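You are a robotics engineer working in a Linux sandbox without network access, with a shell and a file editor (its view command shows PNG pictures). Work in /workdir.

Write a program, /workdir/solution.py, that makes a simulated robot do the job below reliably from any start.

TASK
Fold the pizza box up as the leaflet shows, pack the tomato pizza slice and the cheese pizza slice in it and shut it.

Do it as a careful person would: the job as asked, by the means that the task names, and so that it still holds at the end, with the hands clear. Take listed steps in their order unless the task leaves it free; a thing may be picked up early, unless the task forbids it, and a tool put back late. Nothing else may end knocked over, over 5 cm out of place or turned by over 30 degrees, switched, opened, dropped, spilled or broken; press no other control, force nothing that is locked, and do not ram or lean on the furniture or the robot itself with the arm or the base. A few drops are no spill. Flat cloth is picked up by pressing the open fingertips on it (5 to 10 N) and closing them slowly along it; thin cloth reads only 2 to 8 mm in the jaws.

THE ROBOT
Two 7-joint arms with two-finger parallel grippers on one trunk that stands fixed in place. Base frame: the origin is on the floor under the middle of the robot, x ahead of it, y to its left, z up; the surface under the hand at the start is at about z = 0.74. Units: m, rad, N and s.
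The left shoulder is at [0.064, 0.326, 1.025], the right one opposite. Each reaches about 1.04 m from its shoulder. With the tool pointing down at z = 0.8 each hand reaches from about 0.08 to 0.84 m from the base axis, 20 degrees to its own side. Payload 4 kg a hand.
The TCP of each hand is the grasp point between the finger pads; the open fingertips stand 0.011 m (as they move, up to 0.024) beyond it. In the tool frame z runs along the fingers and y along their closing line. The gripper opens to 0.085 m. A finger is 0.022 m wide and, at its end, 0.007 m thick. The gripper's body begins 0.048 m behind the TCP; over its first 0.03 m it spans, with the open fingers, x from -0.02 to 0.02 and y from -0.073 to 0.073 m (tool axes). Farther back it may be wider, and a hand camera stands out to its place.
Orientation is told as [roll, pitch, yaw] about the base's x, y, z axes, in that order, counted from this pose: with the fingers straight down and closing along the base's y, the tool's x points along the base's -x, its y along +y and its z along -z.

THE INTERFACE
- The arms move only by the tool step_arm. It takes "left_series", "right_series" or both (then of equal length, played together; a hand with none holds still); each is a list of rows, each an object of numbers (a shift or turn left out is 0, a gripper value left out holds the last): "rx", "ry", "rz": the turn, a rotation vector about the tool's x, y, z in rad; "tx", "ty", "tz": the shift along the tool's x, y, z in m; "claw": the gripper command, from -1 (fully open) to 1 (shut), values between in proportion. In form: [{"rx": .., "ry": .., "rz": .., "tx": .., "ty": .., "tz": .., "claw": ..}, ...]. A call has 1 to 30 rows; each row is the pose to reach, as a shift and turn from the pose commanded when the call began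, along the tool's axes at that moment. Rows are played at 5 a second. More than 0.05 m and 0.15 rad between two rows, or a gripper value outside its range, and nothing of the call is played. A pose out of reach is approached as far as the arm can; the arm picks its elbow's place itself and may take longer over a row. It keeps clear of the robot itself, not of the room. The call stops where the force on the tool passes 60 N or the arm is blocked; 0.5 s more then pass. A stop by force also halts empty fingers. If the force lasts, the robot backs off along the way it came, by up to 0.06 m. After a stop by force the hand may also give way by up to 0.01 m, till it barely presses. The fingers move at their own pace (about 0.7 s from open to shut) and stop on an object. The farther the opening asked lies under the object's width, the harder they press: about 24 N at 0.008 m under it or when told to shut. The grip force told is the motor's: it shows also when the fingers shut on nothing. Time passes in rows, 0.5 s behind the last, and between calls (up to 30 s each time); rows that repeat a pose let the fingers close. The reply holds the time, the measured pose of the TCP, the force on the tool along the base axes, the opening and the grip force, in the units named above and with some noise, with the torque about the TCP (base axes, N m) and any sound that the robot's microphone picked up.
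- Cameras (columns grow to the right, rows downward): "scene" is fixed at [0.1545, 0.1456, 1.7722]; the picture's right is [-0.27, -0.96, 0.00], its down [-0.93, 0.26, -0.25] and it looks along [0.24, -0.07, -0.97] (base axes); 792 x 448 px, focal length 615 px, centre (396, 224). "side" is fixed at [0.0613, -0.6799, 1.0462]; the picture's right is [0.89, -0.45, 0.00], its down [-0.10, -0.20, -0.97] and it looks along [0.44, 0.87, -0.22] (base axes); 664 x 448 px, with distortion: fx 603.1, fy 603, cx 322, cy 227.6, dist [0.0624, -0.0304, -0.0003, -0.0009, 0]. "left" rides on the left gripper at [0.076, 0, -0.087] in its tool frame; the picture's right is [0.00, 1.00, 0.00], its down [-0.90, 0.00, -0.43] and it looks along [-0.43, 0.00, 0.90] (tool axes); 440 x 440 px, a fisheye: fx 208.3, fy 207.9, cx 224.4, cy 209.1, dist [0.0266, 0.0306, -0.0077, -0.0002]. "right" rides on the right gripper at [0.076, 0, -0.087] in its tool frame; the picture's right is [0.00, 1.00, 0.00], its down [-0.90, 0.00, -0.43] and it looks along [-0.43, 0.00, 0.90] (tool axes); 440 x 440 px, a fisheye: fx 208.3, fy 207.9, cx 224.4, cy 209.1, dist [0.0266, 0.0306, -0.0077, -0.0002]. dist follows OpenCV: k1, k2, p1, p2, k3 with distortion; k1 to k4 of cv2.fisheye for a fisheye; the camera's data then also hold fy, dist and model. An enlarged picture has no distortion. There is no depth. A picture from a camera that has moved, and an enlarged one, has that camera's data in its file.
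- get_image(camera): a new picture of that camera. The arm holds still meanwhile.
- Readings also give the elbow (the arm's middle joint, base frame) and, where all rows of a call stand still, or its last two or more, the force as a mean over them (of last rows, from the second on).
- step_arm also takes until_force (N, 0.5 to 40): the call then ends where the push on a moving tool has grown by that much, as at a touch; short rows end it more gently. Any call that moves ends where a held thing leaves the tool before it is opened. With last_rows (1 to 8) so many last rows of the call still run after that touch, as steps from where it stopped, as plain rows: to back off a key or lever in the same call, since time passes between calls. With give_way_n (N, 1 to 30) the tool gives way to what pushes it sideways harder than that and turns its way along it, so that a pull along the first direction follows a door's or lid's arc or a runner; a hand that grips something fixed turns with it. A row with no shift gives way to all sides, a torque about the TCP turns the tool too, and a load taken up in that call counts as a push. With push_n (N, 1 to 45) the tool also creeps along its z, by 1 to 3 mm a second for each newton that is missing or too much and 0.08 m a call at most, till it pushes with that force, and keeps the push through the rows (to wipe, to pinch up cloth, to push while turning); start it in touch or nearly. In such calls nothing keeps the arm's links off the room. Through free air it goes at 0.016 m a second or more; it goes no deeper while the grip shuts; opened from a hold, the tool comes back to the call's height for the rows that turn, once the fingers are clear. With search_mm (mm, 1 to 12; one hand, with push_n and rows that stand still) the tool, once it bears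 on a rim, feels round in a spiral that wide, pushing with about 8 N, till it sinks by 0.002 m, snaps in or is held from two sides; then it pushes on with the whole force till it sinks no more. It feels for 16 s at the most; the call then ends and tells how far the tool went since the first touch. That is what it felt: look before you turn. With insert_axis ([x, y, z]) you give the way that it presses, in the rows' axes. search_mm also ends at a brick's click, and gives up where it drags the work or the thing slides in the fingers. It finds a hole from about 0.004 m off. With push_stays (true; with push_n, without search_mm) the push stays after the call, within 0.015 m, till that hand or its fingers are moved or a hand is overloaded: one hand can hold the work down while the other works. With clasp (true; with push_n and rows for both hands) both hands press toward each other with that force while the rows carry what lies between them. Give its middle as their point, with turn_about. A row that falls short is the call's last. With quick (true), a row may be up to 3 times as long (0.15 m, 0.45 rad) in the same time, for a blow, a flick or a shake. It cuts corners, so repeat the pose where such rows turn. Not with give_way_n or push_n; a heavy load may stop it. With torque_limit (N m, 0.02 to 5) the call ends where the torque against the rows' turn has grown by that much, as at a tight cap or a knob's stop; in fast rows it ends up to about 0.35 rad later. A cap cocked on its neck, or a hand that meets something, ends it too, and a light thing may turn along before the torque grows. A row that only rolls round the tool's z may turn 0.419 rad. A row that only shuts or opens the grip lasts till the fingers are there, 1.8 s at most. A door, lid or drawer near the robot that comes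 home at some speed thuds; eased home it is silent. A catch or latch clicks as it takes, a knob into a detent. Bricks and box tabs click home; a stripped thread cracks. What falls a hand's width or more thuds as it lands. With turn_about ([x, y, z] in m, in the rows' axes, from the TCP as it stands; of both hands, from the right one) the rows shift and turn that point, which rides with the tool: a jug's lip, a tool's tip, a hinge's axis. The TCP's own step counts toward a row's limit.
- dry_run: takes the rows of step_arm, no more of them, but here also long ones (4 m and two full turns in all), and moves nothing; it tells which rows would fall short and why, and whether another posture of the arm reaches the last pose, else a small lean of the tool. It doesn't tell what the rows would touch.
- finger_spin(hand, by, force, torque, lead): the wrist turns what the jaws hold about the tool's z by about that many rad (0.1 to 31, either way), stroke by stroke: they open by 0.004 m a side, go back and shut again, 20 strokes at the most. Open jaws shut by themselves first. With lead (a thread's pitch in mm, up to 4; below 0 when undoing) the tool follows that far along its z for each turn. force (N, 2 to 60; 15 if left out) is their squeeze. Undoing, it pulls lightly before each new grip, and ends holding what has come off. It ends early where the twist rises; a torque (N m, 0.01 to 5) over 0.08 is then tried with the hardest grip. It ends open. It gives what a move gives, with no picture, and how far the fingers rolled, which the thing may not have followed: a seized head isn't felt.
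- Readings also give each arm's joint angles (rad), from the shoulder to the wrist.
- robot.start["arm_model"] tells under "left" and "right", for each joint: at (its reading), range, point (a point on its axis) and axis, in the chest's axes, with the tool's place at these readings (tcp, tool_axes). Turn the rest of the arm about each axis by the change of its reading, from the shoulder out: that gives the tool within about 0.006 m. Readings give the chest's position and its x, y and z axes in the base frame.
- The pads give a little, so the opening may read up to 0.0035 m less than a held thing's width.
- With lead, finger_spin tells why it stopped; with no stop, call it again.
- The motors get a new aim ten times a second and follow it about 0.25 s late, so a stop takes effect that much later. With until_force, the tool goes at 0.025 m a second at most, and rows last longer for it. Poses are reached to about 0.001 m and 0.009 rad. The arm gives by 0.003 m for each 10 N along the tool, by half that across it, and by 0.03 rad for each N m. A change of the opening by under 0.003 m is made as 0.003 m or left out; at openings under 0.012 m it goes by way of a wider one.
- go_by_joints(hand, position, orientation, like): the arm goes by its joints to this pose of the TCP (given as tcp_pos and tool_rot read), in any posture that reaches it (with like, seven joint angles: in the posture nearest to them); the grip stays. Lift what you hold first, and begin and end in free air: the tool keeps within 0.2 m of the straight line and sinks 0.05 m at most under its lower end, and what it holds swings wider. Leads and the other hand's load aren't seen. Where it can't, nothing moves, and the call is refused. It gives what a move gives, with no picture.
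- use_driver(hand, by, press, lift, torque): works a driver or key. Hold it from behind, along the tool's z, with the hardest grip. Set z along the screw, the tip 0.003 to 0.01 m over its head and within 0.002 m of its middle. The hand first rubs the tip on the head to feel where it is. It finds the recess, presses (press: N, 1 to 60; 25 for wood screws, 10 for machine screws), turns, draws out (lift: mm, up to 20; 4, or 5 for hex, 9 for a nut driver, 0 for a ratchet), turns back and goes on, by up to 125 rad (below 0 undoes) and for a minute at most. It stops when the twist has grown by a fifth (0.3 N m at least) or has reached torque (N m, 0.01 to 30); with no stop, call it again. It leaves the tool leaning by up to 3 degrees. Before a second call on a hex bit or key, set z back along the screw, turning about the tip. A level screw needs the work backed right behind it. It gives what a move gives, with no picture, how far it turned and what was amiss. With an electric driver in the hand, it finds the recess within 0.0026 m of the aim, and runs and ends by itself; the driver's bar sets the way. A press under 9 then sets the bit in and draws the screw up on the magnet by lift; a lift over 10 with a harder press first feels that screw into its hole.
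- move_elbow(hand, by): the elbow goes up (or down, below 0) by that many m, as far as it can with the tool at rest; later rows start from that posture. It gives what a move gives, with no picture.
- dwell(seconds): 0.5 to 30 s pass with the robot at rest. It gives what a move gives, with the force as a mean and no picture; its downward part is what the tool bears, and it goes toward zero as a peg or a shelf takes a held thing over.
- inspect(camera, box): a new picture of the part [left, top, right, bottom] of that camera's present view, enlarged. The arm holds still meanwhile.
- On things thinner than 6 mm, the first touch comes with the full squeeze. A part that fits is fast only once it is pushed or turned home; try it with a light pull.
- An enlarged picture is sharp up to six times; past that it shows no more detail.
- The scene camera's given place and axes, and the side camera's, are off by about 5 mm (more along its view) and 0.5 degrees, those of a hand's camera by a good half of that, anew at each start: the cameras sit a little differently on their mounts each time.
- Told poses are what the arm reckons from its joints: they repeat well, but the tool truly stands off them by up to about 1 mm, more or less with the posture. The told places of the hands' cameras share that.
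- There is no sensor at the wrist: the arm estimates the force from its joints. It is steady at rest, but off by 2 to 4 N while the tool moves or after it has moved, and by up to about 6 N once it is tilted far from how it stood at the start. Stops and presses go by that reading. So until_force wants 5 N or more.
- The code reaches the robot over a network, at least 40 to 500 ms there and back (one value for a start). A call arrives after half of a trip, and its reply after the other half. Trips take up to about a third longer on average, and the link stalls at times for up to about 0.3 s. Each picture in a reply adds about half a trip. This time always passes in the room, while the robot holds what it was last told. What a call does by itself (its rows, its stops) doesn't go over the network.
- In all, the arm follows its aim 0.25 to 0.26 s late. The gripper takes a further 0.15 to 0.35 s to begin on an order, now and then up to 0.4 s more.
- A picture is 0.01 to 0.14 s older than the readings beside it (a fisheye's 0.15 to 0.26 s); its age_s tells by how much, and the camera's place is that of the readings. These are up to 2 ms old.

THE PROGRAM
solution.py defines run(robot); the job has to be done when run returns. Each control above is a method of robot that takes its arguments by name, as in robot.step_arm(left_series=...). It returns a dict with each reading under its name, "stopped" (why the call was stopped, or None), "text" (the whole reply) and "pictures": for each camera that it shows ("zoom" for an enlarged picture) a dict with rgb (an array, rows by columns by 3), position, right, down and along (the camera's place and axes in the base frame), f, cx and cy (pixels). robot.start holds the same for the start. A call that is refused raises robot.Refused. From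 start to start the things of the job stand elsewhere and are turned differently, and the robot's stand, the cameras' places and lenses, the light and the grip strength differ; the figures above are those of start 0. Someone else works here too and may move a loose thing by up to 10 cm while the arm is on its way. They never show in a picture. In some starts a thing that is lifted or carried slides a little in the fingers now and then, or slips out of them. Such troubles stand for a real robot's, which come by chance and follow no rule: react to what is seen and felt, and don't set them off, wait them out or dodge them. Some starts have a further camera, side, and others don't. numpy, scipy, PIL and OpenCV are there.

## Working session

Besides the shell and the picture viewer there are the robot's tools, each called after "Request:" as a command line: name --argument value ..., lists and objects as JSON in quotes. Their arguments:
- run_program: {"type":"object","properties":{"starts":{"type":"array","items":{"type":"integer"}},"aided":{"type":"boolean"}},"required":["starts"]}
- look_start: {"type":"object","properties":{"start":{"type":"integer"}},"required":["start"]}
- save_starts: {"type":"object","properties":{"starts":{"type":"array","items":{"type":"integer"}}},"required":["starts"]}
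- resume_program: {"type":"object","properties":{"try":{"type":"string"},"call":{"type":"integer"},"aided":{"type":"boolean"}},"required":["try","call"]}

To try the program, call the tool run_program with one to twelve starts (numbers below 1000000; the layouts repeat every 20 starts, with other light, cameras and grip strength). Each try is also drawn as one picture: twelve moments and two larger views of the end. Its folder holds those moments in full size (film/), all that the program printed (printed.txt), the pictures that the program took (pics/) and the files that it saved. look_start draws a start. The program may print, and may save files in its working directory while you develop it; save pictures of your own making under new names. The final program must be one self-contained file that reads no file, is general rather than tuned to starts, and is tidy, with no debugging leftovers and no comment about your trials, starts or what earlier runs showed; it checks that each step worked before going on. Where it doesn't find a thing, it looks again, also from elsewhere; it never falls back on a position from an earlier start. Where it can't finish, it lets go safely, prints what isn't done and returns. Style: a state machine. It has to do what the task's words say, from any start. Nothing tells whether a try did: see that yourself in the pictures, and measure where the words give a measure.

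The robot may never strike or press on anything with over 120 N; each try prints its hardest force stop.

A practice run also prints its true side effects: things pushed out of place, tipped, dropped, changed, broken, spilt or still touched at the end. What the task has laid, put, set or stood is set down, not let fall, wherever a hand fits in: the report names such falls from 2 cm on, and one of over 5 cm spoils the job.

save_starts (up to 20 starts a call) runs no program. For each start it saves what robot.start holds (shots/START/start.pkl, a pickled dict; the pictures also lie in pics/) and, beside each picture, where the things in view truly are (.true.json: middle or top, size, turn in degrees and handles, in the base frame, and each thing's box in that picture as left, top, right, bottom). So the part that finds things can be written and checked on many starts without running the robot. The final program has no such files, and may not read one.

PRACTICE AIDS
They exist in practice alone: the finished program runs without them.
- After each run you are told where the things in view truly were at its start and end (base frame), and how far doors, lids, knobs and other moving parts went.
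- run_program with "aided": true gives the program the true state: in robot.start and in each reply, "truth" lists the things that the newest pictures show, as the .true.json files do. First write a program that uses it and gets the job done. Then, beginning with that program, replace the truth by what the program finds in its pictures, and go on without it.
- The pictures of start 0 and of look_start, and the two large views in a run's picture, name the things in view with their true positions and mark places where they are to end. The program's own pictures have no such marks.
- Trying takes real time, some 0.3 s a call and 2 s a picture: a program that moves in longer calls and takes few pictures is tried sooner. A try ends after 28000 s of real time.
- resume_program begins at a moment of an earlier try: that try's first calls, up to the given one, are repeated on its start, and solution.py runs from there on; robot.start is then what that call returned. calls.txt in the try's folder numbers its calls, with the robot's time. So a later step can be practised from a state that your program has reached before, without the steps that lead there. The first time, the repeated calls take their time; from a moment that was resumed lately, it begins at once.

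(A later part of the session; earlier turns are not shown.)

```bash
cd /workdir; cat p/4_states.py; cat p/d_dev.py; cat p/t_b.py; cat mk.sh lp.sh; ls runs | tail -30
```

```text
# ---------------------------------------------------------------- the state machine

class State(Enum):
    FIND = 'finding the blank'
    PLACE = 'sliding the box to where there is room'
    FAR_SIDE = 'folding up the far side wall'
    NEAR_SIDE = 'folding up the near side wall'
    FRONT_EARS = 'folding in the front ears'
    BACK_EARS = 'folding in the back ears'
    FRONT = 'rolling the front wall over and locking it'
    BACK = 'folding up the back wall'
    FAR_WING = "folding the lid's far wing"
    NEAR_WING = "folding the lid's near wing"
    FLAP = "folding the lid's flap"
    PACK = 'packing the two slices'
    SHUT = 'shutting the lid'


ORDER = (State.FIND, State.PLACE, State.FAR_SIDE, State.NEAR_SIDE, State.FRONT_EARS, State.BACK_EARS, State.FRONT,
         State.PLACE, State.BACK, State.FAR_WING, State.NEAR_WING, State.FLAP, State.PACK, State.SHUT)
Step = namedtuple('Step', 'act done guesses tries', defaults=((), 4))


def steps(job):
    """For each state its action, the check that it has worked and the ways in which the box may then be folded."""
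    def fold(act, name, least):
        return Step(act, lambda: job.box.folds[name] > least, [{name: angle} for angle in (0, 40, 75, 110)])

    return {
        State.FIND: Step(job.calibrate, lambda: job.calibrated),
        State.PLACE: Step(job.make_room, job.has_room, tries=9),
        State.FAR_SIDE: fold(lambda: job.fold_side('far'), 'far side', 82),
        State.NEAR_SIDE: fold(lambda: job.fold_side('near'), 'near side', 82),
        State.FRONT_EARS: Step(lambda: job.fold_ears('front'), lambda: not job.open_ears('front')),
        State.BACK_EARS: Step(lambda: job.fold_ears('back'), lambda: not job.open_ears('back')),
        State.FRONT: Step(job.fold_front, lambda: job.box.folds['front wall'] > 80 and job.is_tray(),
                          [dict.fromkeys(FRONT, angle) for angle in (0, 30, 55, 90)]),
        State.BACK: Step(job.fold_back, lambda: job.box.folds['back wall'] > 20, [{'back wall': 0}, {'back wall': 30}]),
        State.FAR_WING: fold(lambda: job.fold_lid_panel('far wing'), 'far wing', 90),
        State.NEAR_WING: fold(lambda: job.fold_lid_panel('near wing'), 'near wing', 90),
        State.FLAP: fold(lambda: job.fold_lid_panel('flap'), 'flap', 45),
        State.PACK: Step(job.pack_slice, lambda: len(job.packed()) >= 2, tries=6),
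        State.SHUT: Step(job.shut, lambda: job.box.folds['lid'] > 84,
                         [{'back wall': 90, 'lid': 90}, {'back wall': 60, 'lid': 50}, {'back wall': 30, 'lid': 0}], 1),
    }


def attempt(job, state, step):
    """Act once and look at what has come of it."""
    try:
        step.act()
    except Trouble as trouble:
        print(f'Trouble while {state.value}: {trouble}')
        job.let_go()
    if job.calibrated:
        job.look(step.guesses)


def run(robot):
    job = Job(robot)
    table, waiting, tries = steps(job), list(ORDER), Counter()
    try:
        while waiting:
            state, step = waiting[0], table[waiting[0]]
            if step.done():
                waiting.pop(0)
            elif job.upset and state is not State.PLACE:
                job.upset = False
                waiting.insert(0, State.PLACE)
            elif tries[state] < step.tries:
                tries[state] += 1
                attempt(job, state, step)
            else:
                raise Trouble(f'{state.value} did not work in {step.tries} tries')
        job.park()
        print('The box is folded, packed and shut.')
    except Trouble as trouble:
        print(f'Giving up: {trouble}. Not done: ' + '; '.join(state.value for state in waiting) + '.')
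        with suppress(Trouble):
            job.let_go()


# ================================================================ development overlay
import time as _time
np.set_printoptions(precision=1, suppress=True, linewidth=200)
TRUE = {'far side': 'right side', 'near side': 'left side', 'far front ear': 'right front ear', 'near front ear': 'left front ear',
        'far back ear': 'right back ear', 'near back ear': 'left back ear', 'far wing': 'right lid wing', 'near wing': 'left lid wing', 'flap': 'lid flap'}
SHORT = dict(zip(NAMES, 'base fw top in bw lid flap fS fFE fBE fW nS nFE nBE nW'.split()))
T = {}
def show(folds): return ' '.join(f'{SHORT[n]}={v:.0f}' for n, v in folds.items() if abs(v) > 0.6)
def truth_box(old):
    if 'pizza box' not in T: return old
    c = np.array(T['pizza box']['centre']) * 1000; yaw = T['pizza box']['yaw']
    folds = {n: T['pizza box ' + TRUE.get(n, n)]['now'] for n in NAMES[1:] if 'pizza box ' + TRUE.get(n, n) in T}
    ax = [np.array(T[k]['axis']) for k in ('pizza box back wall',) if k in T]
    yaw = (yaw - old.yaw + 90) % 180 - 90 + old.yaw
    return Box(c[0], c[1], yaw, old.folds | folds)
PIC = [0]
def _view(self, camera):
    r = self.rig.robot.get_image(camera=camera)
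    if self.rig.reply['time'] != PIC[0]: T.clear()
    PIC[0] = self.rig.reply['time']
    for e in r.get('truth', []): T[e['name']] = e
    if 'truth' in r:
        import json
        b = truth_box(self.box)
        with open('views.jsonl', 'a') as f: f.write(json.dumps(dict(camera=camera, position=list(map(float, r['pictures'][camera]['position'])), tag=TAG[0], pose=b.pose.tolist(), folds=b.folds, truth=r['truth'], guess=[self.box.pose.tolist(), self.box.folds], mount=self.mounts[camera].tolist())) + '\n')
    return View(r['pictures'][camera], self.mounts[camera])
Job.view = _view
TAG = ['']
def tell(job, tag, cams=()):
    if cams: T.clear()
    for c in cams: job.view(c)
    b = truth_box(job.box)
    print(f'[{job.rig.reply["time"]:.0f}s] {tag}: true', b.pose, 'tilt', T.get('pizza box', {}).get('tilt'), 'est-true', job.box.pose - b.pose, show(b.folds), 'clicks', job.rig.clicks)
    return b
def hull(aim):
    w = aim.opening / 2; L = tip_length(aim.opening); k = 45 + 28 * aim.opening / 85
    return [((-11, -w - 12.5, L - 37), (11, w + 12.5, L)), ((-20, -k, -48), (20, k, L - 37)), ((-38, -38, -200), (38, 38, -48)), ((38, -20, -107), (96, 20, -70))]
def gap(a, b):
    best = 1e9
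    for lo, hi in hull(a):
        g = np.stack(np.meshgrid(*[np.linspace(l, h, int((h - l) / 12) + 2) for l, h in zip(lo, hi)]), -1).reshape(-1, 3)
        p = (g @ a.axes.T + a.point - b.point) @ b.axes
        for lo2, hi2 in hull(b): best = min(best, np.linalg.norm(np.maximum(np.maximum(lo2 - p, p - hi2), 0), axis=1).min())
    return best
_send = Rig.send
def send(self, rows, **options):
    stopped = _send(self, rows, **options)
    if stopped: print('   STOP', TAG[0], stopped[:150])
    return stopped
Rig.send = send
_press = Job.press
def press(self, hand, aim, force):
    f0 = hand.read('wrist_force'); _press(self, hand, aim, force)
    print('   press', hand.name, f'depth {(aim.point - hand.aim.point)[2]:.1f}', 'F', hand.read('wrist_force') - f0, 'give', hand.give)
Job.press = press
_measure = measure
def measure(box, views, guesses=()):
    b, share = _measure(box, views, guesses)
    t = truth_box(b)
    if len(views) == 1: print(f'   glance {share:.2f}', b.pose - box.pose, 'true-est', t.pose - box.pose)
    elif box.folds['base'] and share < .6: print(f'   (tipped {share:.2f})')
    else: print(f'[{JOB[0].rig.reply["time"]:.0f}s] {TAG[0]} {share:.2f} at', b.pose, 'err', b.pose - t.pose, '| true', show(t.folds), '| off', show({n: b.folds[n] - t.folds[n] for n in t.folds if abs(b.folds[n] - t.folds[n]) > 3 and 'ear' not in n.split()}), 'clicks', JOB[0].rig.clicks)
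    return b, share
_attempt = attempt; JOB = [None]
def attempt(job, state, step):
    TAG[0] = state.name; JOB[0] = job; _attempt(job, state, step)
    if state.name == 'FIND': print('   mounts', *job.mounts.values())
    if state.name == 'PLACE':
        best = job.room.best_place(*job.needs())
        print('   best', best, f'{job.room.cost(best, *job.needs()):.1f} now {job.room.cost(job.box.pose, *job.needs()):.1f}')
    if 'EARS' in state.name: print('   ears', [ear_angle(job.views, job.box, n) for n in NAMES if 'ear' in n.split()])
    if state.name == 'PACK':
        print('   packed', [(job.box.local(s.frame.origin)[:2], s.frame.yaw, round(float(s.merit), 2)) for s in job.packed()], [(n[0], job.box.local(np.array(e['centre']) * 1000), e['yaw'], e['tilt']) for n, e in T.items() if 'slice' in n])
    if state.name == 'SHUT':
        b = job.box
        job.rig.move({job.left: [b.tips((0, 150, 90), tool(90), 85)], job.right: [b.tips((0, -120, 90), tool(-90), 85)]}, rest=1); job.view('left'); job.view('right')
        job.rig.move({job.left: [b.tips((-80, 20, 90), tool(180), 85)], job.right: [b.tips((100, -120, 150), tool(-45), 85)]}, rest=1); job.view('left'); job.view('right')
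        job.hover()
_loose = loose_slices
def loose_slices(*a):
    r = _loose(*a)
    print('   loose', [(s.frame.origin[:2], s.frame.yaw, round(float(s.merit), 2)) for s in r], [(n[0], e['centre'], e['yaw'], e['tilt']) for n, e in T.items() if 'slice' in n]); return r
_grasp = Job.grasp_slice
def grasp(self, frame):
    _grasp(self, frame); print('   grasp', self.right.opening, self.right.read('gripper_force'))
Job.grasp_slice = grasp
_call = Rig.call
def call(self, name, **a):
    r = _call(self, name, **a)
    if self.reply.get('heard'): print('   heard', TAG[0], self.reply['heard'])
    return r
Rig.call = call

def resumed(robot, pose, folds, mounts=None, clicks=0):
    job = Job(robot); JOB[0] = job; job.box = Box(*pose, folds); job.calibrated = True; job.rig.clicks = clicks
    for m, v in zip(job.mounts.values(), mounts or ()): m[:] = v
    return job
def trace(job, cams=('scene',), zoom=None):
    """log every move"""
    _move = Rig.move
    def move(self, ways, **k):
        r = _move(self, ways, **k); b = job.box
        for c in cams: job.view(c)
        t = truth_box(b); s = f'{self.reply["time"]:.0f}s'
        for h in self.hands:
            tip = b.local(h.point + h.axes[:, 2] * tip_length(h.opening))
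            s += f' {h.name[0].upper() if h in ways else h.name[0]} {tip} w{h.opening:.0f} g{h.give @ b.axes} F{(h.read("wrist_force") @ b.axes).round()}'
        print(s, '|', b.local(t.origin)[:2], show({n: v for n, v in t.folds.items() if abs(v - b.folds[n]) > 2.5}))
        return r
    Rig.move = move
TRAYF = {'far side': 88, 'near side': 88, 'far front ear': 87, 'near front ear': 87, 'far back ear': 87, 'near back ear': 87}
_lift = Job.lift_edge
def lift_edge(self, hand, *a):
    go = hand.go; log = []
    def logged(*w, **k):
        r = go(*w, **k)
        if k: log.append(f'{(hand.give @ self.box.axes @ a[2]):.1f}/{(hand.read("wrist_force") @ self.box.axes @ a[2]):.0f}N')
        return r
    hand.go = logged
    try: _lift(self, hand, *a)
    finally:
        del hand.go; self.view('scene'); t = truth_box(self.box)
        print('   lift', hand.name, *log, 'box', self.box.local(t.origin)[:2], show({n: v for n, v in t.folds.items() if abs(v - self.box.folds[n]) > 2.5 and 'ear' not in n.split()}))
Job.lift_edge = lift_edge
def run(robot):
    job = resumed(robot, (401, 107.6, 3.7), {})
    R = job.right
    def st(): return f'w{R.opening:.1f} f{R.read("gripper_force")} z{R.point[2]:.0f}'
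    R.aim = R.aim._replace(opening=47)
    print(st(), R.point)
    for dz in (5, 5, 10, 10, 10, 10, 10):
        s = job.rig.send({R: [shifted(R.aim, Z * dz)]}); job.view('right'); print(st(), s, T.get('cheese pizza slice', {}).get('centre'))
    for dy in (10, 20, 20, 20, 20):
        s = job.rig.send({R: [shifted(R.aim, Y * dy)]}); job.view('right'); print(st(), s, T.get('cheese pizza slice', {}).get('centre'))
#!/bin/bash
cd /workdir; cat p/1_motion.py p/2_sight.py p/3_job.py $(ls p/4_*.py 2>/dev/null) p/d_dev.py p/t_$1.py > solution.py && python3 -m py_compile solution.py
#!/bin/bash
cat $(ls -d /workdir/runs/* | tail -1)/printed.txt | sed 's/ q \[.*//' | awk '{ if ($0 ~ /^\[/) printf "\n%s", $0; else printf " |%s", $0 } END {print ""}' | sed 's/   */ /g; s/TRUTH //g' | tail -${1:-100}
040_start10
040_start11
040_start2
040_start3
040_start4
040_start5
040_start6
040_start7
040_start8
040_start9
041_start4
042_start2
042_start3
042_start5
042_start8
043_start5
044_start5
045_start20
045_start24
045_start26
045_start27
045_start28
045_start29
045_start30
045_start31
046_start29
047_start29
048_start28
049_start31
050_start31
```

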